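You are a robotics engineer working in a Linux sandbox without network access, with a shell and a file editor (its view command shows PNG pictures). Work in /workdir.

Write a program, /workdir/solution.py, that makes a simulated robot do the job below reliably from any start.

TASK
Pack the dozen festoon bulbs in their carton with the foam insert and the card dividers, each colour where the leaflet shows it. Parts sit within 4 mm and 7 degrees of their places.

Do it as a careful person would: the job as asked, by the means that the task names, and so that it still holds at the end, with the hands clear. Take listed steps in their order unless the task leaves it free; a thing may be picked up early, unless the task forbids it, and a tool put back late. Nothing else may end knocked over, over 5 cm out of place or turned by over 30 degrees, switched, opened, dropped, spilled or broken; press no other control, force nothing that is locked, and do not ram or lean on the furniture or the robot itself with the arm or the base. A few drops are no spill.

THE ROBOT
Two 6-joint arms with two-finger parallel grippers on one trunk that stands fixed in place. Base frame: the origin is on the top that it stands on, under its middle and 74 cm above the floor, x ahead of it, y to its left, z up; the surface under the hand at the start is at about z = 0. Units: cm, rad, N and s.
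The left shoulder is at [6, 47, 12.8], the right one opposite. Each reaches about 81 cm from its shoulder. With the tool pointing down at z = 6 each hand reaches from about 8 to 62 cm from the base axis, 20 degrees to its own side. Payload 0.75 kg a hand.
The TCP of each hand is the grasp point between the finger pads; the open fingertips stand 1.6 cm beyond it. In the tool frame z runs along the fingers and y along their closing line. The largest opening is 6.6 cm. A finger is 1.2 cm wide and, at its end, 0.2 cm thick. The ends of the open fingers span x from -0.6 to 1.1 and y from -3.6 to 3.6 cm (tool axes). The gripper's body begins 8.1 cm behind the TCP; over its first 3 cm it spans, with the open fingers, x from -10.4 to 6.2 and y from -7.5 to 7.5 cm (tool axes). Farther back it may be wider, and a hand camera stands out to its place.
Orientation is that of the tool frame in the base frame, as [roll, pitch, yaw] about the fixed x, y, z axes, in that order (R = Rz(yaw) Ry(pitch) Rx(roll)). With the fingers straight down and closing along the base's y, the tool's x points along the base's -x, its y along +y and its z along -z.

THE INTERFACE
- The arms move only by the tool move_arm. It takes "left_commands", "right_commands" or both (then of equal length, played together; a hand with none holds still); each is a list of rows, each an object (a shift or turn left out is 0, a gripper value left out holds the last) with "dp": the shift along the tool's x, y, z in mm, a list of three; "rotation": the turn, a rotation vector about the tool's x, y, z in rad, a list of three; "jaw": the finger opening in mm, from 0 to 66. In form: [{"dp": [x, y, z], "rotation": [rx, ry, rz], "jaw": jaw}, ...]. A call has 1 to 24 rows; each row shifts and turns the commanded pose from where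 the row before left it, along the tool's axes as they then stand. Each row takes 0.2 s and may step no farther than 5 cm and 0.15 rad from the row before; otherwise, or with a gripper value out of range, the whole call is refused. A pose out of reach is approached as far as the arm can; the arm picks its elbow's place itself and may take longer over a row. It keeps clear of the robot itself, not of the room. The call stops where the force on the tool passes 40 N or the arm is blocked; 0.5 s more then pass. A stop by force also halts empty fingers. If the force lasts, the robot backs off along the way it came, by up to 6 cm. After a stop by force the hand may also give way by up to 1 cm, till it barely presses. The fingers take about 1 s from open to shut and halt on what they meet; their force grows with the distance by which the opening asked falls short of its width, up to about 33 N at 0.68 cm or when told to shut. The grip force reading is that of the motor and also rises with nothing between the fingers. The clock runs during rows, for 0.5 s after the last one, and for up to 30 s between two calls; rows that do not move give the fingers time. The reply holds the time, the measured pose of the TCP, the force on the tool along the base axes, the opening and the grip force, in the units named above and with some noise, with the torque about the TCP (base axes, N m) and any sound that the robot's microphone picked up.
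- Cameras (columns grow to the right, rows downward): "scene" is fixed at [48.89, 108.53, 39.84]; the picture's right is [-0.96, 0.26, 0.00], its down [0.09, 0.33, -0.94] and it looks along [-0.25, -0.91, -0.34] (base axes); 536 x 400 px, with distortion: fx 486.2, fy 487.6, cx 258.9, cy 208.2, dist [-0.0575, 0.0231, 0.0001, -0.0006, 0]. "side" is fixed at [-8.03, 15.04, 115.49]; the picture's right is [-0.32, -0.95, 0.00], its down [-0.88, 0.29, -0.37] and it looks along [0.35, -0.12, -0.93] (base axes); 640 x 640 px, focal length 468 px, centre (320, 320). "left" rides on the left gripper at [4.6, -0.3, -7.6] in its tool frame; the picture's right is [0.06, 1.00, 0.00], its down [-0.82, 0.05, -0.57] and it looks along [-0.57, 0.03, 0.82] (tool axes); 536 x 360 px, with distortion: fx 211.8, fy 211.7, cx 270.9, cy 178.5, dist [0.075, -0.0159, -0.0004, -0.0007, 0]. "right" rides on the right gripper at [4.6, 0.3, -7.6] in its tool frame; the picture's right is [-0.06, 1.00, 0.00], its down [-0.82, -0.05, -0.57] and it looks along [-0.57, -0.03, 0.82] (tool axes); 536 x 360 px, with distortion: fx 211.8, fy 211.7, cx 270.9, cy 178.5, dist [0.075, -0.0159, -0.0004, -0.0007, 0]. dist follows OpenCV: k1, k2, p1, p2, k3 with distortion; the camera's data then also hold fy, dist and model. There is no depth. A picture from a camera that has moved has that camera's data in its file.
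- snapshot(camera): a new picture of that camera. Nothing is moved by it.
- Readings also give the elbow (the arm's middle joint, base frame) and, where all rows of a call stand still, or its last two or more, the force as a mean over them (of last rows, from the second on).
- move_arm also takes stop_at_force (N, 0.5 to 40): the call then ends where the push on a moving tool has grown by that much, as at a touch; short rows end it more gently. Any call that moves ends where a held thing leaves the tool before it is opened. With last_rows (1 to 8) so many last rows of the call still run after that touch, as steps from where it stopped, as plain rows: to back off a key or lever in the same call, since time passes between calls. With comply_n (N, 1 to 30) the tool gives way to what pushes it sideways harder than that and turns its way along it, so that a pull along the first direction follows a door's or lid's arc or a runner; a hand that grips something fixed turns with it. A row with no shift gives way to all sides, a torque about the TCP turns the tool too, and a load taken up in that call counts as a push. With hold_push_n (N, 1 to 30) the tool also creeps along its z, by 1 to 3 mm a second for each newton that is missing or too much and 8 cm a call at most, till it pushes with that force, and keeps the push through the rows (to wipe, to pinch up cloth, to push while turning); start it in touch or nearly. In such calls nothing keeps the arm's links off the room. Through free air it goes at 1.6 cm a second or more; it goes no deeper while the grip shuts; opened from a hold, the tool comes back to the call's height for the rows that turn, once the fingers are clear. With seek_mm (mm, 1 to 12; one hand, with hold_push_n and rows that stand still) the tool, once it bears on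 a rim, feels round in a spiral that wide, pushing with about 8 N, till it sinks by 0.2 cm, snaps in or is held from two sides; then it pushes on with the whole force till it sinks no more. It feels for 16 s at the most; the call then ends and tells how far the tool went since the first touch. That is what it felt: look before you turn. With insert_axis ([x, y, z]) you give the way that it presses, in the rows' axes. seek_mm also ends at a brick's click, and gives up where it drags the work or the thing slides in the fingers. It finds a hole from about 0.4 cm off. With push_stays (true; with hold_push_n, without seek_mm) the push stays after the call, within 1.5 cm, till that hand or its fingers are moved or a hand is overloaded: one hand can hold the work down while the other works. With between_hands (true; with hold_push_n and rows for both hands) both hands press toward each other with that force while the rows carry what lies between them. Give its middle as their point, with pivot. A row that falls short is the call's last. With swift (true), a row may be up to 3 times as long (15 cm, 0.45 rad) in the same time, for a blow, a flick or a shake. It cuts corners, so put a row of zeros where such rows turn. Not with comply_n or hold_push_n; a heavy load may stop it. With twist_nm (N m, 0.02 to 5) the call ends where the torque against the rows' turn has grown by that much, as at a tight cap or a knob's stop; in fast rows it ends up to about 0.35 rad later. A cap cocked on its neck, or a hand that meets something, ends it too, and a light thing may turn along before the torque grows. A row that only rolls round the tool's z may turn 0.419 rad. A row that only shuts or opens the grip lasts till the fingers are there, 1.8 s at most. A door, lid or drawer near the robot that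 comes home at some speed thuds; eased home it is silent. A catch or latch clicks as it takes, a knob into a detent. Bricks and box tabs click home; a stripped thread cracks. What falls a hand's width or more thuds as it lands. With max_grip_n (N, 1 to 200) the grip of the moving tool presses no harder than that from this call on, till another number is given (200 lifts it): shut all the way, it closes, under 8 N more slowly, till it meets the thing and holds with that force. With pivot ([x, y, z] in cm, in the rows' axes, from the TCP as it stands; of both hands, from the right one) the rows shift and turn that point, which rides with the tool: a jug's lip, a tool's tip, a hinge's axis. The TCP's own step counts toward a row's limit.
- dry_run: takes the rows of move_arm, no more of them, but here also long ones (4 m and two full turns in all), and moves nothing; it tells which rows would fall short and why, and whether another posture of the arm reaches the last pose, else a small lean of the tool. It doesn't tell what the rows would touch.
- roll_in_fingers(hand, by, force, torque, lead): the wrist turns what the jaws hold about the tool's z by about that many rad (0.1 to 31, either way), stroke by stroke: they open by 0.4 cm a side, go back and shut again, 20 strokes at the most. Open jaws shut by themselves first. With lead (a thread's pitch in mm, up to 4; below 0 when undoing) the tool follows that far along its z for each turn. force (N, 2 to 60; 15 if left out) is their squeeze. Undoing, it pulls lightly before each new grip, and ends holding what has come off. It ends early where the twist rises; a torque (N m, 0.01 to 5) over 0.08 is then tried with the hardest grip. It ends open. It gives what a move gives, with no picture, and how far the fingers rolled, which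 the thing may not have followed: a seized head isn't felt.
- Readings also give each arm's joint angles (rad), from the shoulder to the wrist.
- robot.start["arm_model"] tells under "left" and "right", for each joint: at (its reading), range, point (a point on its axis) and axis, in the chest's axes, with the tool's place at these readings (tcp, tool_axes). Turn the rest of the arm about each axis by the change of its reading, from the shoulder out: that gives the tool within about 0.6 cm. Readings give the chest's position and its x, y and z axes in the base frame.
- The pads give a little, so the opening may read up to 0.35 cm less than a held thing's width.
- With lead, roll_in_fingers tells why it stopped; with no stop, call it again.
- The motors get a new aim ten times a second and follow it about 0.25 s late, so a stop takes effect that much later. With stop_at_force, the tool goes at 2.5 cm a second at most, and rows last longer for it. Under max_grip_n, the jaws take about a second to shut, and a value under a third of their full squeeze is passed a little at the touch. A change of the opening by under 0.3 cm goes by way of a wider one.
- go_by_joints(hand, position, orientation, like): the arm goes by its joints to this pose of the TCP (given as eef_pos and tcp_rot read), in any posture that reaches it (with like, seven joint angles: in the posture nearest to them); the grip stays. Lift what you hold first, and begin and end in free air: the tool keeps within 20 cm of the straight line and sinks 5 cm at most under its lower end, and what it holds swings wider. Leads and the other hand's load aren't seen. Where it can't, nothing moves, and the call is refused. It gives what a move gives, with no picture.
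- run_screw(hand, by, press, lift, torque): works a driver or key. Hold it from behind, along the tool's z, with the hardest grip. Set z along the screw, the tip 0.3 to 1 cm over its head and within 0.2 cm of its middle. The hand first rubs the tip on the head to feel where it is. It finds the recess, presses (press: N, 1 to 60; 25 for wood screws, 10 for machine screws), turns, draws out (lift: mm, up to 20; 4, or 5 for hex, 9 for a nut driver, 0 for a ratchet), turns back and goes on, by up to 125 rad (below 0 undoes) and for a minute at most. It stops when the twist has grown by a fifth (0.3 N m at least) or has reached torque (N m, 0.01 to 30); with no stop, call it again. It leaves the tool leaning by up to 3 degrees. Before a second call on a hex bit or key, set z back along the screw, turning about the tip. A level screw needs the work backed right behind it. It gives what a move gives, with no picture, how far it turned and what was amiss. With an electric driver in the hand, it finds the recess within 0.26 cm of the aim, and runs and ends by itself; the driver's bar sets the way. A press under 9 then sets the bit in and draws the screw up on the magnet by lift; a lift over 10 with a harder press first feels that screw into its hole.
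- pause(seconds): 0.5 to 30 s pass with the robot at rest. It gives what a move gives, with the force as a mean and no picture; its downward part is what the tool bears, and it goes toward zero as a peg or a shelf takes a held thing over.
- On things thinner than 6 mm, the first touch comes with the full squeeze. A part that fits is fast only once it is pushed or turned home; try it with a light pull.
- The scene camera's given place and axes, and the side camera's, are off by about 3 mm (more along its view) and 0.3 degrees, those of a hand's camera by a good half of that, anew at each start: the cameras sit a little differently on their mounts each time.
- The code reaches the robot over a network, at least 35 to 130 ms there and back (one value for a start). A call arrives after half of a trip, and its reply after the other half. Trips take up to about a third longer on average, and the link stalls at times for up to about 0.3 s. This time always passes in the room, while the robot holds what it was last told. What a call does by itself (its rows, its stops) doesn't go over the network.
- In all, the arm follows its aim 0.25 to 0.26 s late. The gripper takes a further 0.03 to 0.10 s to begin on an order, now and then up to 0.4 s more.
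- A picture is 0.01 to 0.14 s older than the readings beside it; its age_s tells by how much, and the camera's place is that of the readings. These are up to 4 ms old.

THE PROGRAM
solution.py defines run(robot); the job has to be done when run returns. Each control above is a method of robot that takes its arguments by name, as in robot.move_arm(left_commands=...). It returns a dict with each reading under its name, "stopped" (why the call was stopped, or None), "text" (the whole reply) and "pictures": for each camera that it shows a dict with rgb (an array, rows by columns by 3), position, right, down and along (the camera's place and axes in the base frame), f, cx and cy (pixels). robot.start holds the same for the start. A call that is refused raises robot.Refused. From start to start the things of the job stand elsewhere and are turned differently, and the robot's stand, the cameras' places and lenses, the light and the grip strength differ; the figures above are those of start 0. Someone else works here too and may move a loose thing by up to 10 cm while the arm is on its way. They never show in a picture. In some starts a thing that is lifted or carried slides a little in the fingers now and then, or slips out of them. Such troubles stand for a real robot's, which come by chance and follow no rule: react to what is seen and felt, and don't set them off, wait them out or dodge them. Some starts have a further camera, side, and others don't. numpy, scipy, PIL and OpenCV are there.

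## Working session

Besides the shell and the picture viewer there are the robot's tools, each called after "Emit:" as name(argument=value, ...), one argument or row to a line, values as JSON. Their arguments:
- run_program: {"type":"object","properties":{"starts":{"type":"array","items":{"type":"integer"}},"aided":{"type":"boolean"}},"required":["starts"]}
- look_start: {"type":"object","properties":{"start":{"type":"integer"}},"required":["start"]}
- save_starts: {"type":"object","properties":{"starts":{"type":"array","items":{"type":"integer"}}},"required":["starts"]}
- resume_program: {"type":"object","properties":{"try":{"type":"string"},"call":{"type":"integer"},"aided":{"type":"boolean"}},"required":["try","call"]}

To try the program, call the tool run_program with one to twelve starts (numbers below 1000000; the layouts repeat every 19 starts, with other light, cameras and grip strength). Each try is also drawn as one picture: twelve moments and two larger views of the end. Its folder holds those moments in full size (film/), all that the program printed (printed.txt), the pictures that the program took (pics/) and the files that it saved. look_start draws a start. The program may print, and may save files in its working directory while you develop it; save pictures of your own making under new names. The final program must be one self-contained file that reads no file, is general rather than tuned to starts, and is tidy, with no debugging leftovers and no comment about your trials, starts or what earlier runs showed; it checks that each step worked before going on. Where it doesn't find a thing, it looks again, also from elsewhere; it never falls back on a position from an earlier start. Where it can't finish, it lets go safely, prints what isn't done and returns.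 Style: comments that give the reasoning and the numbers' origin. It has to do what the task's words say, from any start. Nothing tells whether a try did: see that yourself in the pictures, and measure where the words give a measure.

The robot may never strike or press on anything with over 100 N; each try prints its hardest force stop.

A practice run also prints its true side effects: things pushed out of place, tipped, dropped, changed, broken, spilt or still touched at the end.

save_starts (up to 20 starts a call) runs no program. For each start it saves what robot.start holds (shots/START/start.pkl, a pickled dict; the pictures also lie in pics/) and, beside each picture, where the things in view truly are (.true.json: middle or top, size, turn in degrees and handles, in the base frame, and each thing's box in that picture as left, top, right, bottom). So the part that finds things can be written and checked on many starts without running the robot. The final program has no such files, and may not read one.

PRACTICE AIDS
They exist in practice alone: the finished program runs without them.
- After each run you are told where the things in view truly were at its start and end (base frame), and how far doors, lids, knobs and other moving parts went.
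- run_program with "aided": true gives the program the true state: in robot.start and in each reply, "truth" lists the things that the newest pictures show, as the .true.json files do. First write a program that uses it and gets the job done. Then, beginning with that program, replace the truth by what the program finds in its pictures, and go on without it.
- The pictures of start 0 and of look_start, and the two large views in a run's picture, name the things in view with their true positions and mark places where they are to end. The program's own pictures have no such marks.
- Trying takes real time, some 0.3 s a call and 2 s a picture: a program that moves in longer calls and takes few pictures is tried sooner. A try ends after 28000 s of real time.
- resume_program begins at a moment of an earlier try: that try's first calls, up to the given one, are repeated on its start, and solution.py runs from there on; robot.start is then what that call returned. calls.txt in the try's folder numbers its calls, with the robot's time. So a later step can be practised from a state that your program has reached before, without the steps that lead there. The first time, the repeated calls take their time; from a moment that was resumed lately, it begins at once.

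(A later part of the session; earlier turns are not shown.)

Emit:
run_program(
  starts=[20,24,27,32],
  aided=true,
)

```text
start 20: the program ran to its end; ended at 1831 s after 1056 calls; force stops 0; side effects: none; picture: runs/014_start20/film.png
truly, at the start (base frame, cm): foam insert middle [36.9, 49.0, 1.3], turned -170.0 degrees; long divider middle [36.0, 24.6, 3.5], turned 0.0 degrees; long divider middle [36.0, 21.0, 3.5], turned 0.0 degrees; short divider middle [36.0, 35.4, 3.0], turned 0.0 degrees; short divider middle [36.0, 31.8, 3.0], turned 0.0 degrees; short divider middle [36.0, 28.2, 3.0], turned 0.0 degrees; red festoon bulb middle [16.4, -9.4, 3.9], turned 27.0 degrees; yellow festoon bulb middle [34.1, -34.2, 4.3], turned 137.0 degrees; green festoon bulb middle [15.3, -29.9, 3.9], turned -162.0 degrees; blue festoon bulb middle [61.1, -30.3, 3.9], turned 9.0 degrees; green festoon bulb middle [46.5, -45.5, 3.9], turned 161.0 degrees; blue festoon bulb middle [53.4, -29.2, 3.9], turned 164.0 degrees; red festoon bulb middle [29.6, -14.7, 3.9], turned 103.0 degrees; yellow festoon bulb middle [34.1, -27.0, 4.3], turned 59.0 degrees; yellow festoon bulb middle [6.8, -6.7, 3.9], turned -5.0 degrees; red festoon bulb middle [17.9, -37.1, 3.9], turned -12.0 degrees
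truly, at the end (base frame, cm): foam insert middle [35.8, 3.0, 1.7], turned 90.0 degrees; long divider middle [32.8, 2.9, 4.6], turned -90.0 degrees; long divider middle [38.9, 2.9, 4.6], turned -90.0 degrees; short divider middle [35.9, 9.0, 5.1], turned 0.0 degrees; short divider middle [35.9, 2.9, 5.1], turned 0.0 degrees; short divider middle [35.9, -3.2, 5.1], turned 0.0 degrees; red festoon bulb middle [41.8, 12.2, 4.3], turned -149.0 degrees; yellow festoon bulb middle [42.0, 6.0, 4.3], turned 149.0 degrees; green festoon bulb middle [29.7, -6.2, 4.3], turned 124.0 degrees; blue festoon bulb middle [41.8, -6.1, 4.3], turned -53.0 degrees; green festoon bulb middle [35.7, 12.1, 4.3], turned -152.0 degrees; blue festoon bulb middle [53.4, -29.2, 3.9], turned 164.0 degrees; red festoon bulb middle [35.8, -0.1, 4.3], turned 89.0 degrees; yellow festoon bulb middle [35.8, -6.1, 4.3], turned -14.0 degrees; yellow festoon bulb middle [29.7, 12.3, 4.3], turned -25.0 degrees; red festoon bulb middle [17.9, -37.1, 3.9], turned -12.0 degrees
Trying again: the red bulb is not between the fingers.
Trying again: the red bulb is not between the fingers.
Trying again: the red bulb is not between the fingers.
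Trying again: the red bulb is not between the fingers.
Trying again: the red bulb is not between the fingers.
Trying again: the red bulb is not between the fingers.
Not packed: a red bulb: no success in 6 tries.
Trying again: the blue bulb is not between the fingers.
Trying again: the blue bulb is not between the fingers.
Trying again: the blue bulb is not between the fingers.
Trying again: the blue bulb is not between the fingers.
Trying again: the blue bulb is not between the fingers.
Trying again: the blue bulb is not between the fingers.
Not packed: a blue bulb: no success in 6 tries.
Trying again: the right arm was stopped: stopped in row 24 (right hand): the arm was blocked (upper arm on something outside); the commanded pose is now the measured one.
calls 1056 real 1601 s

start 24: the program ran to its end; ended at 1225 s after 726 calls; force stops 0; side effects: none; picture: runs/014_start24/film.png
truly, at the start (base frame, cm): foam insert middle [35.9, 46.9, 1.3], turned -98.0 degrees; long divider middle [36.0, 19.6, 3.5], turned 0.0 degrees; long divider middle [36.0, 16.0, 3.5], turned 0.0 degrees; short divider middle [36.0, 30.4, 3.0], turned 0.0 degrees; short divider middle [36.0, 26.8, 3.0], turned 0.0 degrees; short divider middle [36.0, 23.2, 3.0], turned 0.0 degrees; red festoon bulb middle [55.9, -50.0, 3.9], turned 112.0 degrees; yellow festoon bulb middle [34.1, -32.0, 4.3], turned -81.0 degrees; green festoon bulb middle [17.3, -14.8, 3.9], turned -50.0 degrees; blue festoon bulb middle [38.6, -45.9, 3.9], turned 54.0 degrees; green festoon bulb middle [20.5, -5.2, 3.9], turned -2.0 degrees; blue festoon bulb middle [7.8, -17.8, 3.9], turned 112.0 degrees; red festoon bulb middle [21.6, -46.5, 1.9], turned 125.0 degrees; yellow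 festoon bulb middle [8.1, -26.8, 3.9], turned 129.0 degrees; yellow festoon bulb middle [34.1, -24.8, 4.3], turned 106.0 degrees; red festoon bulb middle [28.2, -51.0, 3.9], turned 32.0 degrees
truly, at the end (base frame, cm): foam insert middle [35.9, -2.2, 1.7], turned 90.0 degrees; long divider middle [32.9, -2.2, 4.6], turned -90.0 degrees; long divider middle [39.0, -2.2, 4.6], turned -90.0 degrees; short divider middle [35.9, 3.9, 5.1], turned 0.0 degrees; short divider middle [35.9, -2.2, 5.1], turned 0.0 degrees; short divider middle [35.9, -8.3, 5.1], turned 0.0 degrees; red festoon bulb middle [42.0, 7.1, 4.3], turned 156.0 degrees; yellow festoon bulb middle [42.0, 0.8, 4.3], turned -65.0 degrees; green festoon bulb middle [29.8, -11.3, 4.3], turned -167.0 degrees; blue festoon bulb middle [42.0, -11.4, 4.3], turned 10.0 degrees; green festoon bulb middle [35.9, 7.0, 4.3], turned -33.0 degrees; blue festoon bulb middle [35.9, 0.8, 4.3], turned 67.0 degrees; red festoon bulb middle [43.8, -54.5, 1.9], turned -14.0 degrees; yellow festoon bulb middle [29.7, 7.0, 4.3], turned -98.0 degrees; yellow festoon bulb middle [35.9, -11.3, 4.3], turned 33.0 degrees; red festoon bulb middle [35.9, -5.2, 4.3], turned 4.0 degrees
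Trying again: the red bulb is not where it was.
Trying again: there is no room to grip the red bulb.
Trying again: no red bulb is within reach.
Trying again: no red bulb is within reach.
Trying again: no red bulb is within reach.
Not packed: a red bulb: no success in 6 tries.
calls 726 real 1314 s

start 27: the program ran to its end; ended at 2092 s after 1042 calls; force stops 1, the hardest at 40 N; side effects: none; picture: runs/014_start27/film.png
truly, at the start (base frame, cm): foam insert middle [35.9, 42.3, 1.3], turned 46.0 degrees; long divider middle [36.0, 14.6, 3.5], turned 0.0 degrees; long divider middle [36.0, 11.0, 3.5], turned 0.0 degrees; short divider middle [36.0, 25.4, 3.0], turned 0.0 degrees; short divider middle [36.0, 21.8, 3.0], turned 0.0 degrees; short divider middle [36.0, 18.2, 3.0], turned 0.0 degrees; red festoon bulb middle [57.2, -31.8, 3.9], turned -86.0 degrees; yellow festoon bulb middle [45.5, -52.0, 3.9], turned -172.0 degrees; green festoon bulb middle [56.1, -40.0, 3.9], turned -146.0 degrees; blue festoon bulb middle [38.8, -51.8, 3.9], turned -89.0 degrees; green festoon bulb middle [21.6, -52.4, 3.9], turned 82.0 degrees; blue festoon bulb middle [33.2, -24.4, 3.9], turned 129.0 degrees; red festoon bulb middle [15.9, -18.0, 3.9], turned 17.0 degrees; yellow festoon bulb middle [34.1, -37.0, 4.3], turned 59.0 degrees; yellow festoon bulb middle [18.2, 5.1, 3.9], turned 61.0 degrees; red festoon bulb middle [25.1, -23.5, 3.9], turned -100.0 degrees
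truly, at the end (base frame, cm): foam insert middle [36.0, -7.0, 1.7], turned -90.0 degrees; long divider middle [33.0, -7.1, 4.6], turned -90.0 degrees; long divider middle [39.1, -7.0, 4.6], turned -90.0 degrees; short divider middle [36.0, -0.9, 5.1], turned 1.0 degrees; short divider middle [36.0, -7.0, 5.1], turned 1.0 degrees; short divider middle [36.0, -13.1, 5.1], turned 1.0 degrees; red festoon bulb middle [35.6, -60.5, 1.9], turned -112.0 degrees; yellow festoon bulb middle [36.0, -16.3, 4.3], turned 146.0 degrees; green festoon bulb middle [36.0, 2.1, 4.3], turned -120.0 degrees; blue festoon bulb middle [29.8, -10.1, 4.3], turned 59.0 degrees; green festoon bulb middle [42.2, -10.1, 4.3], turned 146.0 degrees; blue festoon bulb middle [36.1, -4.0, 4.3], turned 125.0 degrees; red festoon bulb middle [41.9, 2.5, 4.3], turned -11.0 degrees; yellow festoon bulb middle [29.8, 2.1, 4.3], turned 180.0 degrees; yellow festoon bulb middle [42.2, -4.0, 4.3], turned 34.0 degrees; red festoon bulb middle [14.6, -18.0, 1.9], turned -17.0 degrees
Trying again: the red bulb is not home.
Trying again: the red bulb did not enter its hole.
Trying again: the red bulb is not where it was.
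Trying again: the red bulb did not enter its hole.
Not packed: a red bulb: no success in 6 tries.
Trying again: the blue bulb did not enter its hole.
Trying again: the blue bulb is not where it was.
Trying again: the red bulb is not where it was.
Trying again: there is no room to grip the red bulb.
Trying again: the red bulb is not between the fingers.
Trying again: the red bulb is not where it was.
Trying again: the red bulb is not between the fingers.
Trying again: the right arm was stopped: stopped in row 11 (right hand): the force on the tool passed its limit at 40 N (the readings are from after the stop); the commanded pose is now the measured one.
Not packed: a red bulb: no success in 6 tries.
Trying again: the red bulb is not where it was.
Trying again: no red bulb is within reach.
Trying again: no red bulb is within reach.
Trying again: no red bulb is within reach.
Trying again: no red bulb is within reach.
Trying again: no red bulb is within reach.
Not packed: a red bulb: no success in 6 tries.
Trying again: the green bulb is not where it was.
Trying again: there is no room to grip the green bulb.
Trying again: no green bulb is within reach.
Trying again: no green bulb is within reach.
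Trying again: no green bulb is within reach.
Trying again: no green bulb is within reach.
Not packed: a green bulb: no success in 6 tries.
calls 1042 real 2072 s

start 32: the program ran to its end; ended at 1564 s after 901 calls; force stops 0; side effects: none; picture: runs/014_start32/film.png
truly, at the start (base frame, cm): foam insert middle [42.7, 47.8, 1.3], turned 103.0 degrees; long divider middle [36.0, 19.6, 3.5], turned 0.0 degrees; long divider middle [36.0, 16.0, 3.5], turned 0.0 degrees; short divider middle [36.0, 30.4, 3.0], turned 0.0 degrees; short divider middle [36.0, 26.8, 3.0], turned 0.0 degrees; short divider middle [36.0, 23.2, 3.0], turned 0.0 degrees; red festoon bulb middle [61.6, -40.9, 3.9], turned -135.0 degrees; yellow festoon bulb middle [44.9, -45.1, 3.9], turned -27.0 degrees; green festoon bulb middle [13.0, -19.7, 3.9], turned -39.0 degrees; blue festoon bulb middle [36.2, -51.1, 3.9], turned 87.0 degrees; green festoon bulb middle [27.0, -51.9, 3.9], turned 3.0 degrees; blue festoon bulb middle [53.2, -35.6, 3.9], turned 88.0 degrees; red festoon bulb middle [36.2, -20.0, 3.9], turned 142.0 degrees; yellow festoon bulb middle [34.1, -32.0, 4.3], turned 59.0 degrees; yellow festoon bulb middle [59.7, -31.1, 3.9], turned 81.0 degrees; red festoon bulb middle [7.9, -32.2, 1.9], turned 31.0 degrees
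truly, at the end (base frame, cm): foam insert middle [36.0, -2.1, 1.7], turned -90.0 degrees; long divider middle [33.0, -2.2, 4.6], turned -90.0 degrees; long divider middle [39.1, -1.9, 4.6], turned -90.0 degrees; short divider middle [36.1, 4.1, 5.1], turned 2.0 degrees; short divider middle [36.1, -2.0, 5.1], turned 2.0 degrees; short divider middle [36.1, -8.2, 5.1], turned 2.0 degrees; red festoon bulb middle [36.0, -5.2, 4.3], turned -103.0 degrees; yellow festoon bulb middle [29.8, 7.0, 4.3], turned 106.0 degrees; green festoon bulb middle [42.0, -5.2, 4.3], turned -68.0 degrees; blue festoon bulb middle [29.9, -5.2, 4.3], turned -137.0 degrees; green festoon bulb middle [12.3, -7.0, 1.9], turned 127.0 degrees; blue festoon bulb middle [42.2, -11.3, 4.3], turned 33.0 degrees; red festoon bulb middle [42.0, 7.1, 4.3], turned 145.0 degrees; yellow festoon bulb middle [42.1, 1.0, 4.3], turned 77.0 degrees; yellow festoon bulb middle [35.9, -11.3, 4.3], turned 22.0 degrees; red festoon bulb middle [29.8, 1.0, 4.3], turned -2.0 degrees
Trying again: the yellow bulb did not enter its hole.
Trying again: the right arm was stopped: stopped in row 22 (right hand): the arm was blocked (upper arm on something outside); the commanded pose is now the measured one.
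Trying again: the green bulb did not enter its hole.
Trying again: the green bulb is not where it was.
Trying again: the green bulb is not between the fingers.
Trying again: there is no room to grip the green bulb.
Trying again: the right arm finds no free way.
Trying again: the right arm finds no free way.
Trying again: the right arm finds no free way.
Not packed: a green bulb: no success in 6 tries.
calls 901 real 1603 s
```

```bash
cd /workdir; wc -l src/*.py; ls runs/014*
```

```text
   13 src/00_head.py
   51 src/10_geometry.py
  294 src/20_edges.py
   36 src/25_globes.py
  199 src/30_parts.py
  289 src/40_arm.py
  237 src/50_scene.py
   67 src/55_ways.py
  162 src/60_hands.py
  333 src/70_job.py
 1681 total
runs/014_start20:
calls.txt
film
film.png
log.txt
o0005_left.jpg
o0005_right.jpg
o0005_scene.jpg
o0005_side.jpg
o0007_right.jpg
o0009_right.jpg
o0013_left.jpg
o0016_left.jpg
o0021_left.jpg
o0024_left.jpg
o0026_left.jpg
o0033_left.jpg
o0033_right.jpg
o0037_left.jpg
o0037_right.jpg
o0046_left.jpg
o0046_right.jpg
o0062_left.jpg
o0062_right.jpg
o0067_left.jpg
o0070_left.jpg
o0072_left.jpg
o0074_left.jpg
o0080_left.jpg
o0080_right.jpg
o0089_left.jpg
o0089_right.jpg
o0097_left.jpg
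o0097_right.jpg
o0103_left.jpg
o0103_right.jpg
o0106_left.jpg
o0109_left.jpg
o0113_left.jpg
o0115_left.jpg
o0121_left.jpg
o0121_right.jpg
o0130_left.jpg
o0130_right.jpg
o0140_left.jpg
o0140_right.jpg
o0146_left.jpg
o0146_right.jpg
o0150_left.jpg
o0154_left.jpg
o0157_left.jpg
o0159_left.jpg
o0164_left.jpg
o0164_right.jpg
o0173_left.jpg
o0173_right.jpg
o0189_left.jpg
o0189_right.jpg
o0195_left.jpg
o0195_right.jpg
o0197_left.jpg
o0201_left.jpg
o0204_left.jpg
o0206_left.jpg
o0211_left.jpg
o0211_right.jpg
o0218_left.jpg
o0218_right.jpg
o0231_left.jpg
o0231_right.jpg
o0237_left.jpg
o0237_right.jpg
o0239_left.jpg
o0243_left.jpg
o0246_left.jpg
o0248_left.jpg
o0254_left.jpg
o0254_right.jpg
o0260_left.jpg
o0260_right.jpg
o0271_left.jpg
o0271_right.jpg
o0277_left.jpg
o0277_right.jpg
o0279_right.jpg
o0282_right.jpg
o0284_right.jpg
o0289_right.jpg
o0293_right.jpg
o0296_right.jpg
o0299_right.jpg
o0305_left.jpg
o0305_right.jpg
o0314_right.jpg
o0318_right.jpg
o0320_right.jpg
o0323_right.jpg
o0329_left.jpg
o0329_right.jpg
o0338_right.jpg
o0342_right.jpg
o0345_right.jpg
o0347_right.jpg
o0355_left.jpg
o0355_right.jpg
o0357_right.jpg
o0367_right.jpg
o0373_left.jpg
o0373_right.jpg
o0376_right.jpg
o0379_right.jpg
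o0382_right.jpg
o0386_right.jpg
o0392_left.jpg
o0392_right.jpg
o0396_right.jpg
o0403_right.jpg
o0409_left.jpg
o0409_right.jpg
o0411_right.jpg
o0416_right.jpg
o0423_right.jpg
o0425_right.jpg
o0430_left.jpg
o0430_right.jpg
o0432_right.jpg
o0438_right.jpg
o0444_left.jpg
o0444_right.jpg
o0446_right.jpg
o0449_right.jpg
o0452_right.jpg
o0455_right.jpg
o0461_left.jpg
o0461_right.jpg
o0464_right.jpg
o0469_right.jpg
o0475_left.jpg
o0475_right.jpg
o0477_right.jpg
o0481_right.jpg
o0488_right.jpg
o0492_right.jpg
o0498_left.jpg
o0498_right.jpg
o0503_right.jpg
o0509_right.jpg
o0515_left.jpg
o0515_right.jpg
o0517_right.jpg
o0520_right.jpg
o0524_right.jpg
o0526_right.jpg
o0531_left.jpg
o0531_right.jpg
o0533_right.jpg
o0538_right.jpg
o0544_left.jpg
o0544_right.jpg
o0546_right.jpg
o0549_right.jpg
o0551_right.jpg
o0553_right.jpg
o0558_left.jpg
o0558_right.jpg
o0561_right.jpg
o0566_right.jpg
o0572_left.jpg
o0572_right.jpg
o0574_right.jpg
o0577_right.jpg
o0579_right.jpg
o0581_right.jpg
o0586_left.jpg
o0586_right.jpg
o0589_right.jpg
o0594_right.jpg
o0600_left.jpg
o0600_right.jpg
o0604_right.jpg
o0607_right.jpg
o0610_right.jpg
o0614_right.jpg
o0620_left.jpg
o0620_right.jpg
o0629_right.jpg
o0632_right.jpg
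o0635_right.jpg
o0637_right.jpg
o0642_left.jpg
o0642_right.jpg
o0645_right.jpg
o0650_right.jpg
o0656_left.jpg
o0656_right.jpg
o0659_right.jpg
o0662_right.jpg
o0669_right.jpg
o0683_right.jpg
o0686_right.jpg
o0694_right.jpg
o0701_right.jpg
o0714_right.jpg
o0717_right.jpg
o0725_right.jpg
o0732_right.jpg
o0745_right.jpg
o0748_right.jpg
o0756_right.jpg
o0763_right.jpg
o0776_right.jpg
o0779_right.jpg
o0787_right.jpg
o0794_right.jpg
o0807_right.jpg
o0810_right.jpg
o0818_right.jpg
o0825_right.jpg
o0838_right.jpg
o0846_right.jpg
o0853_right.jpg
o0866_right.jpg
o0869_right.jpg
o0877_right.jpg
o0884_right.jpg
o0897_right.jpg
o0900_right.jpg
o0908_right.jpg
o0915_right.jpg
o0928_right.jpg
o0931_right.jpg
o0939_right.jpg
o0946_right.jpg
o0959_right.jpg
o0962_right.jpg
o0970_right.jpg
o0977_right.jpg
o0990_right.jpg
o0993_right.jpg
o1001_right.jpg
o1008_right.jpg
o1023_right.jpg
o1027_right.jpg
o1032_right.jpg
o1036_right.jpg
o1041_left.jpg
o1041_right.jpg
o1043_right.jpg
o1047_right.jpg
o1053_left.jpg
o1053_right.jpg
pics
printed.txt
rec.pkl
solution.py
st1001.z
st1008.z
st1023.z
st1027.z
st103.z
st1032.z
st1036.z
st1041.z
st1043.z
st1047.z
st1053.z
st106.z
st109.z
st113.z
st115.z
st121.z
st13.z
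st130.z
st140.z
st146.z
st150.z
st154.z
st157.z
st159.z
st16.z
st164.z
st173.z
st189.z
st195.z
st197.z
st201.z
st204.z
st206.z
st21.z
st211.z
st218.z
st231.z
st237.z
st239.z
st24.z
st243.z
st246.z
st248.z
st254.z
st26.z
st260.z
st271.z
st277.z
st279.z
st282.z
st284.z
st289.z
st293.z
st296.z
st299.z
st305.z
st314.z
st318.z
st320.z
st323.z
st329.z
st33.z
st338.z
st342.z
st345.z
st347.z
st355.z
st357.z
st367.z
st37.z
st373.z
st376.z
st379.z
st382.z
st386.z
st392.z
st396.z
st403.z
st409.z
st411.z
st416.z
st423.z
st425.z
st430.z
st432.z
st438.z
st444.z
st446.z
st449.z
st452.z
st455.z
st46.z
st461.z
st464.z
st469.z
st475.z
st477.z
st481.z
st488.z
st492.z
st498.z
st5.z
st503.z
st509.z
st515.z
st517.z
st520.z
st524.z
st526.z
st531.z
st533.z
st538.z
st544.z
st546.z
st549.z
st551.z
st553.z
st558.z
st561.z
st566.z
st572.z
st574.z
st577.z
st579.z
st581.z
st586.z
st589.z
st594.z
st600.z
st604.z
st607.z
st610.z
st614.z
st62.z
st620.z
st629.z
st632.z
st635.z
st637.z
st642.z
st645.z
st650.z
st656.z
st659.z
st662.z
st669.z
st67.z
st683.z
st686.z
st694.z
st7.z
st70.z
st701.z
st714.z
st717.z
st72.z
st725.z
st732.z
st74.z
st745.z
st748.z
st756.z
st763.z
st776.z
st779.z
st787.z
st794.z
st80.z
st807.z
st810.z
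st818.z
st825.z
st838.z
st846.z
st853.z
st866.z
st869.z
st877.z
st884.z
st89.z
st897.z
st9.z
st900.z
st908.z
st915.z
st928.z
st931.z
st939.z
st946.z
st959.z
st962.z
st97.z
st970.z
st977.z
st990.z
st993.z
start.pkl

runs/014_start24:
calls.txt
film
film.png
log.txt
o0006_left.jpg
o0006_right.jpg
o0006_scene.jpg
o0006_side.jpg
o0009_right.jpg
o0011_right.jpg
o0015_left.jpg
o0018_left.jpg
o0021_left.jpg
o0026_left.jpg
o0028_left.jpg
o0036_left.jpg
o0036_right.jpg
o0039_left.jpg
o0039_right.jpg
o0048_left.jpg
o0048_right.jpg
o0064_left.jpg
o0064_right.jpg
o0069_left.jpg
o0072_left.jpg
o0075_left.jpg
o0077_left.jpg
o0083_left.jpg
o0083_right.jpg
o0091_left.jpg
o0091_right.jpg
o0098_left.jpg
o0098_right.jpg
o0104_left.jpg
o0104_right.jpg
o0107_left.jpg
o0110_left.jpg
o0112_left.jpg
o0114_left.jpg
o0120_left.jpg
o0120_right.jpg
o0128_left.jpg
o0128_right.jpg
o0134_left.jpg
o0134_right.jpg
o0140_left.jpg
o0140_right.jpg
o0144_left.jpg
o0147_left.jpg
o0150_left.jpg
o0152_left.jpg
o0157_left.jpg
o0157_right.jpg
o0163_left.jpg
o0163_right.jpg
o0175_left.jpg
o0175_right.jpg
o0181_left.jpg
o0181_right.jpg
o0186_right.jpg
o0190_right.jpg
o0195_right.jpg
o0197_right.jpg
o0202_left.jpg
o0202_right.jpg
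o0211_left.jpg
o0211_right.jpg
o0222_left.jpg
o0222_right.jpg
o0228_left.jpg
o0228_right.jpg
o0233_left.jpg
o0236_left.jpg
o0238_left.jpg
o0240_left.jpg
o0245_left.jpg
o0245_right.jpg
o0251_left.jpg
o0251_right.jpg
o0262_left.jpg
o0262_right.jpg
o0268_left.jpg
o0268_right.jpg
o0270_left.jpg
o0273_left.jpg
o0275_left.jpg
o0277_left.jpg
o0282_left.jpg
o0282_right.jpg
o0288_left.jpg
o0288_right.jpg
o0299_left.jpg
o0299_right.jpg
o0305_left.jpg
o0305_right.jpg
o0307_right.jpg
o0310_right.jpg
o0312_right.jpg
o0314_right.jpg
o0316_right.jpg
o0319_right.jpg
o0323_right.jpg
o0326_right.jpg
o0330_right.jpg
o0337_left.jpg
o0337_right.jpg
o0340_right.jpg
o0350_right.jpg
o0356_left.jpg
o0356_right.jpg
o0358_right.jpg
o0362_right.jpg
o0369_right.jpg
o0372_right.jpg
o0378_left.jpg
o0378_right.jpg
o0380_right.jpg
o0389_right.jpg
o0395_left.jpg
o0395_right.jpg
o0397_right.jpg
o0401_right.jpg
o0404_right.jpg
o0406_right.jpg
o0412_left.jpg
o0412_right.jpg
o0414_right.jpg
o0420_right.jpg
o0426_left.jpg
o0426_right.jpg
o0428_right.jpg
o0432_right.jpg
o0436_right.jpg
o0438_right.jpg
o0444_left.jpg
o0444_right.jpg
o0447_right.jpg
o0455_right.jpg
o0461_left.jpg
o0461_right.jpg
o0464_right.jpg
o0467_right.jpg
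o0469_right.jpg
o0473_right.jpg
o0478_left.jpg
o0478_right.jpg
o0480_right.jpg
o0484_right.jpg
o0490_left.jpg
o0490_right.jpg
o0492_right.jpg
o0495_right.jpg
o0498_right.jpg
o0500_right.jpg
o0506_left.jpg
o0506_right.jpg
o0508_right.jpg
o0514_right.jpg
o0520_left.jpg
o0520_right.jpg
o0523_right.jpg
o0527_right.jpg
o0531_right.jpg
o0533_right.jpg
o0539_left.jpg
o0539_right.jpg
o0542_right.jpg
o0547_right.jpg
o0553_left.jpg
o0553_right.jpg
o0555_right.jpg
o0558_right.jpg
o0560_right.jpg
o0562_right.jpg
o0567_left.jpg
o0567_right.jpg
o0569_right.jpg
o0574_right.jpg
o0580_left.jpg
o0580_right.jpg
o0583_right.jpg
o0587_right.jpg
o0591_right.jpg
o0593_right.jpg
o0599_left.jpg
o0599_right.jpg
o0602_right.jpg
o0611_right.jpg
o0617_left.jpg
o0617_right.jpg
o0623_right.jpg
o0627_right.jpg
o0629_right.jpg
o0632_right.jpg
o0641_left.jpg
o0641_right.jpg
o0653_right.jpg
o0656_right.jpg
o0661_right.jpg
o0664_right.jpg
o0666_right.jpg
o0669_right.jpg
o0675_left.jpg
o0675_right.jpg
o0677_right.jpg
o0687_right.jpg
o0693_left.jpg
o0693_right.jpg
o0695_right.jpg
o0698_right.jpg
o0700_right.jpg
o0704_right.jpg
o0711_left.jpg
o0711_right.jpg
o0713_right.jpg
o0718_right.jpg
o0724_left.jpg
o0724_right.jpg
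pics
printed.txt
rec.pkl
solution.py
st104.z
st107.z
st11.z
st110.z
st112.z
st114.z
st120.z
st128.z
st134.z
st140.z
st144.z
st147.z
st15.z
st150.z
st152.z
st157.z
st163.z
st175.z
st18.z
st181.z
st186.z
st190.z
st195.z
st197.z
st202.z
st21.z
st211.z
st222.z
st228.z
st233.z
st236.z
st238.z
st240.z
st245.z
st251.z
st26.z
st262.z
st268.z
st270.z
st273.z
st275.z
st277.z
st28.z
st282.z
st288.z
st299.z
st305.z
st307.z
st310.z
st312.z
st314.z
st316.z
st319.z
st323.z
st326.z
st330.z
st337.z
st340.z
st350.z
st356.z
st358.z
st36.z
st362.z
st369.z
st372.z
st378.z
st380.z
st389.z
st39.z
st395.z
st397.z
st401.z
st404.z
st406.z
st412.z
st414.z
st420.z
st426.z
st428.z
st432.z
st436.z
st438.z
st444.z
st447.z
st455.z
st461.z
st464.z
st467.z
st469.z
st473.z
st478.z
st48.z
st480.z
st484.z
st490.z
st492.z
st495.z
st498.z
st500.z
st506.z
st508.z
st514.z
st520.z
st523.z
st527.z
st531.z
st533.z
st539.z
st542.z
st547.z
st553.z
st555.z
st558.z
st560.z
st562.z
st567.z
st569.z
st574.z
st580.z
st583.z
st587.z
st591.z
st593.z
st599.z
st6.z
st602.z
st611.z
st617.z
st623.z
st627.z
st629.z
st632.z
st64.z
st641.z
st653.z
st656.z
st661.z
st664.z
st666.z
st669.z
st675.z
st677.z
st687.z
st69.z
st693.z
st695.z
st698.z
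st700.z
st704.z
st711.z
st713.z
st718.z
st72.z
st724.z
st75.z
st77.z
st83.z
st9.z
st91.z
st98.z
start.pkl

runs/014_start27:
calls.txt
film
film.png
log.txt
o0006_left.jpg
o0006_right.jpg
o0006_scene.jpg
o0006_side.jpg
o0008_right.jpg
o0010_right.jpg
o0014_left.jpg
o0017_left.jpg
o0020_left.jpg
o0024_left.jpg
o0026_left.jpg
o0033_left.jpg
o0033_right.jpg
o0036_left.jpg
o0036_right.jpg
o0046_left.jpg
o0046_right.jpg
o0062_left.jpg
o0062_right.jpg
o0067_left.jpg
o0070_left.jpg
o0073_left.jpg
o0075_left.jpg
o0081_left.jpg
o0081_right.jpg
o0089_left.jpg
o0089_right.jpg
o0094_left.jpg
o0094_right.jpg
o0100_left.jpg
o0100_right.jpg
o0103_left.jpg
o0106_left.jpg
o0108_left.jpg
o0110_left.jpg
o0116_left.jpg
o0116_right.jpg
o0124_left.jpg
o0124_right.jpg
o0130_left.jpg
o0130_right.jpg
o0136_left.jpg
o0136_right.jpg
o0140_left.jpg
o0143_left.jpg
o0145_left.jpg
o0147_left.jpg
o0152_left.jpg
o0152_right.jpg
o0159_left.jpg
o0159_right.jpg
o0170_left.jpg
o0170_right.jpg
o0176_left.jpg
o0176_right.jpg
o0181_right.jpg
o0185_right.jpg
o0188_right.jpg
o0190_right.jpg
o0196_left.jpg
o0196_right.jpg
o0204_left.jpg
o0204_right.jpg
o0215_left.jpg
o0215_right.jpg
o0221_left.jpg
o0221_right.jpg
o0226_left.jpg
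o0229_left.jpg
o0231_left.jpg
o0233_left.jpg
o0238_left.jpg
o0238_right.jpg
o0245_left.jpg
o0245_right.jpg
o0261_left.jpg
o0261_right.jpg
o0267_left.jpg
o0267_right.jpg
o0272_right.jpg
o0275_right.jpg
o0280_right.jpg
o0282_right.jpg
o0287_left.jpg
o0287_right.jpg
o0295_left.jpg
o0295_right.jpg
o0307_left.jpg
o0307_right.jpg
o0313_left.jpg
o0313_right.jpg
o0318_left.jpg
o0321_left.jpg
o0323_left.jpg
o0325_left.jpg
o0330_left.jpg
o0330_right.jpg
o0338_left.jpg
o0338_right.jpg
o0350_left.jpg
o0350_right.jpg
o0356_left.jpg
o0356_right.jpg
o0358_right.jpg
o0361_right.jpg
o0363_right.jpg
o0366_right.jpg
o0369_right.jpg
o0372_right.jpg
o0376_right.jpg
o0380_right.jpg
o0383_right.jpg
o0385_right.jpg
o0391_left.jpg
o0391_right.jpg
o0393_right.jpg
o0398_right.jpg
o0404_left.jpg
o0404_right.jpg
o0407_right.jpg
o0410_right.jpg
o0417_right.jpg
o0422_right.jpg
o0427_left.jpg
o0427_right.jpg
o0434_right.jpg
o0444_right.jpg
o0453_left.jpg
o0453_right.jpg
o0464_right.jpg
o0469_right.jpg
o0474_right.jpg
o0476_right.jpg
o0482_left.jpg
o0482_right.jpg
o0485_right.jpg
o0494_right.jpg
o0508_left.jpg
o0508_right.jpg
o0520_right.jpg
o0525_right.jpg
o0528_right.jpg
o0530_right.jpg
o0537_left.jpg
o0537_right.jpg
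o0540_right.jpg
o0548_right.jpg
o0554_left.jpg
o0554_right.jpg
o0558_right.jpg
o0562_right.jpg
o0566_right.jpg
o0568_right.jpg
o0574_left.jpg
o0574_right.jpg
o0577_right.jpg
o0582_right.jpg
o0588_left.jpg
o0588_right.jpg
o0590_right.jpg
o0593_right.jpg
o0595_right.jpg
o0597_right.jpg
o0603_left.jpg
o0603_right.jpg
o0606_right.jpg
o0612_right.jpg
o0619_left.jpg
o0619_right.jpg
o0621_right.jpg
o0626_right.jpg
o0632_left.jpg
o0632_right.jpg
o0634_right.jpg
o0637_right.jpg
o0639_right.jpg
o0641_right.jpg
o0648_left.jpg
o0648_right.jpg
o0650_right.jpg
o0654_right.jpg
o0660_left.jpg
o0660_right.jpg
o0663_right.jpg
o0667_right.jpg
o0673_right.jpg
o0676_right.jpg
o0680_right.jpg
o0682_right.jpg
o0684_right.jpg
o0689_left.jpg
o0689_right.jpg
o0691_right.jpg
o0697_right.jpg
o0703_left.jpg
o0703_right.jpg
o0706_right.jpg
o0709_right.jpg
o0716_right.jpg
o0735_right.jpg
o0754_right.jpg
o0785_right.jpg
o0787_right.jpg
o0790_right.jpg
o0794_right.jpg
o0802_right.jpg
o0809_right.jpg
o0822_right.jpg
o0825_right.jpg
o0829_right.jpg
o0843_right.jpg
o0852_right.jpg
o0858_right.jpg
o0865_right.jpg
o0873_right.jpg
o0879_left.jpg
o0879_right.jpg
o0883_right.jpg
o0888_right.jpg
o0894_left.jpg
o0894_right.jpg
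o0897_right.jpg
o0901_right.jpg
o0906_right.jpg
o0908_right.jpg
o0914_left.jpg
o0914_right.jpg
o0916_right.jpg
o0922_right.jpg
o0928_left.jpg
o0928_right.jpg
o0935_right.jpg
o0940_right.jpg
o0946_right.jpg
o0951_right.jpg
o0953_right.jpg
o0961_left.jpg
o0961_right.jpg
o0971_right.jpg
o0975_right.jpg
o0978_right.jpg
o0980_right.jpg
o0986_left.jpg
o0986_right.jpg
o0989_right.jpg
o0995_right.jpg
o1001_left.jpg
o1001_right.jpg
o1006_right.jpg
o1014_right.jpg
o1021_right.jpg
o1027_right.jpg
o1033_right.jpg
pics
printed.txt
rec.pkl
solution.py
st10.z
st100.z
st1001.z
st1006.z
st1014.z
st1021.z
st1027.z
st103.z
st1033.z
st106.z
st108.z
st110.z
st116.z
st124.z
st130.z
st136.z
st14.z
st140.z
st143.z
st145.z
st147.z
st152.z
st159.z
st17.z
st170.z
st176.z
st181.z
st185.z
st188.z
st190.z
st196.z
st20.z
st204.z
st215.z
st221.z
st226.z
st229.z
st231.z
st233.z
st238.z
st24.z
st245.z
st26.z
st261.z
st267.z
st272.z
st275.z
st280.z
st282.z
st287.z
st295.z
st307.z
st313.z
st318.z
st321.z
st323.z
st325.z
st33.z
st330.z
st338.z
st350.z
st356.z
st358.z
st36.z
st361.z
st363.z
st366.z
st369.z
st372.z
st376.z
st380.z
st383.z
st385.z
st391.z
st393.z
st398.z
st404.z
st407.z
st410.z
st417.z
st422.z
st427.z
st434.z
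st444.z
st453.z
st46.z
st464.z
st469.z
st474.z
st476.z
st482.z
st485.z
st494.z
st508.z
st520.z
st525.z
st528.z
st530.z
st537.z
st540.z
st548.z
st554.z
st558.z
st562.z
st566.z
st568.z
st574.z
st577.z
st582.z
st588.z
st590.z
st593.z
st595.z
st597.z
st6.z
st603.z
st606.z
st612.z
st619.z
st62.z
st621.z
st626.z
st632.z
st634.z
st637.z
st639.z
st641.z
st648.z
st650.z
st654.z
st660.z
st663.z
st667.z
st67.z
st673.z
st676.z
st680.z
st682.z
st684.z
st689.z
st691.z
st697.z
st70.z
st703.z
st706.z
st709.z
st716.z
st73.z
st735.z
st75.z
st754.z
st785.z
st787.z
st790.z
st794.z
st8.z
st802.z
st809.z
st81.z
st822.z
st825.z
st829.z
st843.z
st852.z
st858.z
st865.z
st873.z
st879.z
st883.z
st888.z
st89.z
st894.z
st897.z
st901.z
st906.z
st908.z
st914.z
st916.z
st922.z
st928.z
st935.z
st94.z
st940.z
st946.z
st951.z
st953.z
st961.z
st971.z
st975.z
st978.z
st980.z
st986.z
st989.z
st995.z
start.pkl

runs/014_start32:
calls.txt
film
film.png
log.txt
o0006_left.jpg
o0006_right.jpg
o0006_scene.jpg
o0006_side.jpg
o0009_right.jpg
o0011_right.jpg
o0015_left.jpg
o0018_left.jpg
o0021_left.jpg
o0024_left.jpg
o0026_left.jpg
o0034_left.jpg
o0034_right.jpg
o0038_left.jpg
o0038_right.jpg
o0051_left.jpg
o0051_right.jpg
o0067_left.jpg
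o0067_right.jpg
o0072_left.jpg
o0075_left.jpg
o0078_left.jpg
o0080_left.jpg
o0086_left.jpg
o0086_right.jpg
o0095_left.jpg
o0095_right.jpg
o0105_left.jpg
o0105_right.jpg
o0111_left.jpg
o0111_right.jpg
o0114_left.jpg
o0117_left.jpg
o0119_left.jpg
o0121_left.jpg
o0127_left.jpg
o0127_right.jpg
o0137_left.jpg
o0137_right.jpg
o0145_left.jpg
o0145_right.jpg
o0151_left.jpg
o0151_right.jpg
o0155_left.jpg
o0158_left.jpg
o0161_left.jpg
o0163_left.jpg
o0168_left.jpg
o0168_right.jpg
o0176_left.jpg
o0176_right.jpg
o0188_left.jpg
o0188_right.jpg
o0194_left.jpg
o0194_right.jpg
o0199_right.jpg
o0202_right.jpg
o0207_right.jpg
o0212_right.jpg
o0217_left.jpg
o0217_right.jpg
o0225_left.jpg
o0225_right.jpg
o0237_left.jpg
o0237_right.jpg
o0243_left.jpg
o0243_right.jpg
o0248_left.jpg
o0251_left.jpg
o0254_left.jpg
o0256_left.jpg
o0261_left.jpg
o0261_right.jpg
o0268_left.jpg
o0268_right.jpg
o0284_left.jpg
o0284_right.jpg
o0290_left.jpg
o0290_right.jpg
o0292_left.jpg
o0296_left.jpg
o0299_left.jpg
o0301_left.jpg
o0306_left.jpg
o0306_right.jpg
o0313_left.jpg
o0313_right.jpg
o0329_left.jpg
o0329_right.jpg
o0335_left.jpg
o0335_right.jpg
o0337_right.jpg
o0340_right.jpg
o0342_right.jpg
o0345_right.jpg
o0347_right.jpg
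o0350_right.jpg
o0353_right.jpg
o0357_right.jpg
o0360_right.jpg
o0363_right.jpg
o0366_right.jpg
o0371_left.jpg
o0371_right.jpg
o0373_right.jpg
o0377_right.jpg
o0383_left.jpg
o0383_right.jpg
o0385_right.jpg
o0388_right.jpg
o0390_right.jpg
o0392_right.jpg
o0398_left.jpg
o0398_right.jpg
o0401_right.jpg
o0406_right.jpg
o0412_left.jpg
o0412_right.jpg
o0414_right.jpg
o0420_right.jpg
o0426_left.jpg
o0426_right.jpg
o0429_right.jpg
o0432_right.jpg
o0434_right.jpg
o0436_right.jpg
o0441_left.jpg
o0441_right.jpg
o0443_right.jpg
o0448_right.jpg
o0454_left.jpg
o0454_right.jpg
o0456_right.jpg
o0460_right.jpg
o0463_right.jpg
o0465_right.jpg
o0471_left.jpg
o0471_right.jpg
o0473_right.jpg
o0479_right.jpg
o0485_left.jpg
o0485_right.jpg
o0488_right.jpg
o0492_right.jpg
o0497_right.jpg
o0499_right.jpg
o0506_left.jpg
o0506_right.jpg
o0509_right.jpg
o0518_right.jpg
o0525_left.jpg
o0525_right.jpg
o0534_right.jpg
o0537_right.jpg
o0542_right.jpg
o0544_right.jpg
o0549_left.jpg
o0549_right.jpg
o0551_right.jpg
o0556_right.jpg
o0562_left.jpg
o0562_right.jpg
o0564_right.jpg
o0568_right.jpg
o0573_right.jpg
o0575_right.jpg
o0581_left.jpg
o0581_right.jpg
o0584_right.jpg
o0594_right.jpg
o0600_left.jpg
o0600_right.jpg
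o0603_right.jpg
o0607_right.jpg
o0614_right.jpg
o0617_right.jpg
o0623_left.jpg
o0623_right.jpg
o0625_right.jpg
o0632_right.jpg
o0638_left.jpg
o0638_right.jpg
o0640_right.jpg
o0643_right.jpg
o0647_right.jpg
o0649_right.jpg
o0655_left.jpg
o0655_right.jpg
o0657_right.jpg
o0662_right.jpg
o0668_left.jpg
o0668_right.jpg
o0671_right.jpg
o0678_right.jpg
o0681_right.jpg
o0684_right.jpg
o0690_left.jpg
o0690_right.jpg
o0695_right.jpg
o0705_right.jpg
o0711_left.jpg
o0711_right.jpg
o0717_right.jpg
o0720_right.jpg
o0723_right.jpg
o0725_right.jpg
o0737_left.jpg
o0737_right.jpg
o0747_right.jpg
o0751_right.jpg
o0758_right.jpg
o0760_right.jpg
o0766_left.jpg
o0766_right.jpg
o0769_right.jpg
o0778_right.jpg
o0784_left.jpg
o0784_right.jpg
o0787_right.jpg
o0792_right.jpg
o0797_right.jpg
o0802_right.jpg
o0808_left.jpg
o0808_right.jpg
o0811_right.jpg
o0817_right.jpg
o0823_left.jpg
o0823_right.jpg
o0825_right.jpg
o0830_right.jpg
o0847_right.jpg
o0863_right.jpg
o0886_right.jpg
o0894_right.jpg
pics
printed.txt
rec.pkl
solution.py
st105.z
st11.z
st111.z
st114.z
st117.z
st119.z
st121.z
st127.z
st137.z
st145.z
st15.z
st151.z
st155.z
st158.z
st161.z
st163.z
st168.z
st176.z
st18.z
st188.z
st194.z
st199.z
st202.z
st207.z
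st21.z
st212.z
st217.z
st225.z
st237.z
st24.z
st243.z
st248.z
st251.z
st254.z
st256.z
st26.z
st261.z
st268.z
st284.z
st290.z
st292.z
st296.z
st299.z
st301.z
st306.z
st313.z
st329.z
st335.z
st337.z
st34.z
st340.z
st342.z
st345.z
st347.z
st350.z
st353.z
st357.z
st360.z
st363.z
st366.z
st371.z
st373.z
st377.z
st38.z
st383.z
st385.z
st388.z
st390.z
st392.z
st398.z
st401.z
st406.z
st412.z
st414.z
st420.z
st426.z
st429.z
st432.z
st434.z
st436.z
st441.z
st443.z
st448.z
st454.z
st456.z
st460.z
st463.z
st465.z
st471.z
st473.z
st479.z
st485.z
st488.z
st492.z
st497.z
st499.z
st506.z
st509.z
st51.z
st518.z
st525.z
st534.z
st537.z
st542.z
st544.z
st549.z
st551.z
st556.z
st562.z
st564.z
st568.z
st573.z
st575.z
st581.z
st584.z
st594.z
st6.z
st600.z
st603.z
st607.z
st614.z
st617.z
st623.z
st625.z
st632.z
st638.z
st640.z
st643.z
st647.z
st649.z
st655.z
st657.z
st662.z
st668.z
st67.z
st671.z
st678.z
st681.z
st684.z
st690.z
st695.z
st705.z
st711.z
st717.z
st72.z
st720.z
st723.z
st725.z
st737.z
st747.z
st75.z
st751.z
st758.z
st760.z
st766.z
st769.z
st778.z
st78.z
st784.z
st787.z
st792.z
st797.z
st80.z
st802.z
st808.z
st811.z
st817.z
st823.z
st825.z
st830.z
st847.z
st86.z
st863.z
st886.z
st894.z
st9.z
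st95.z
start.pkl
```

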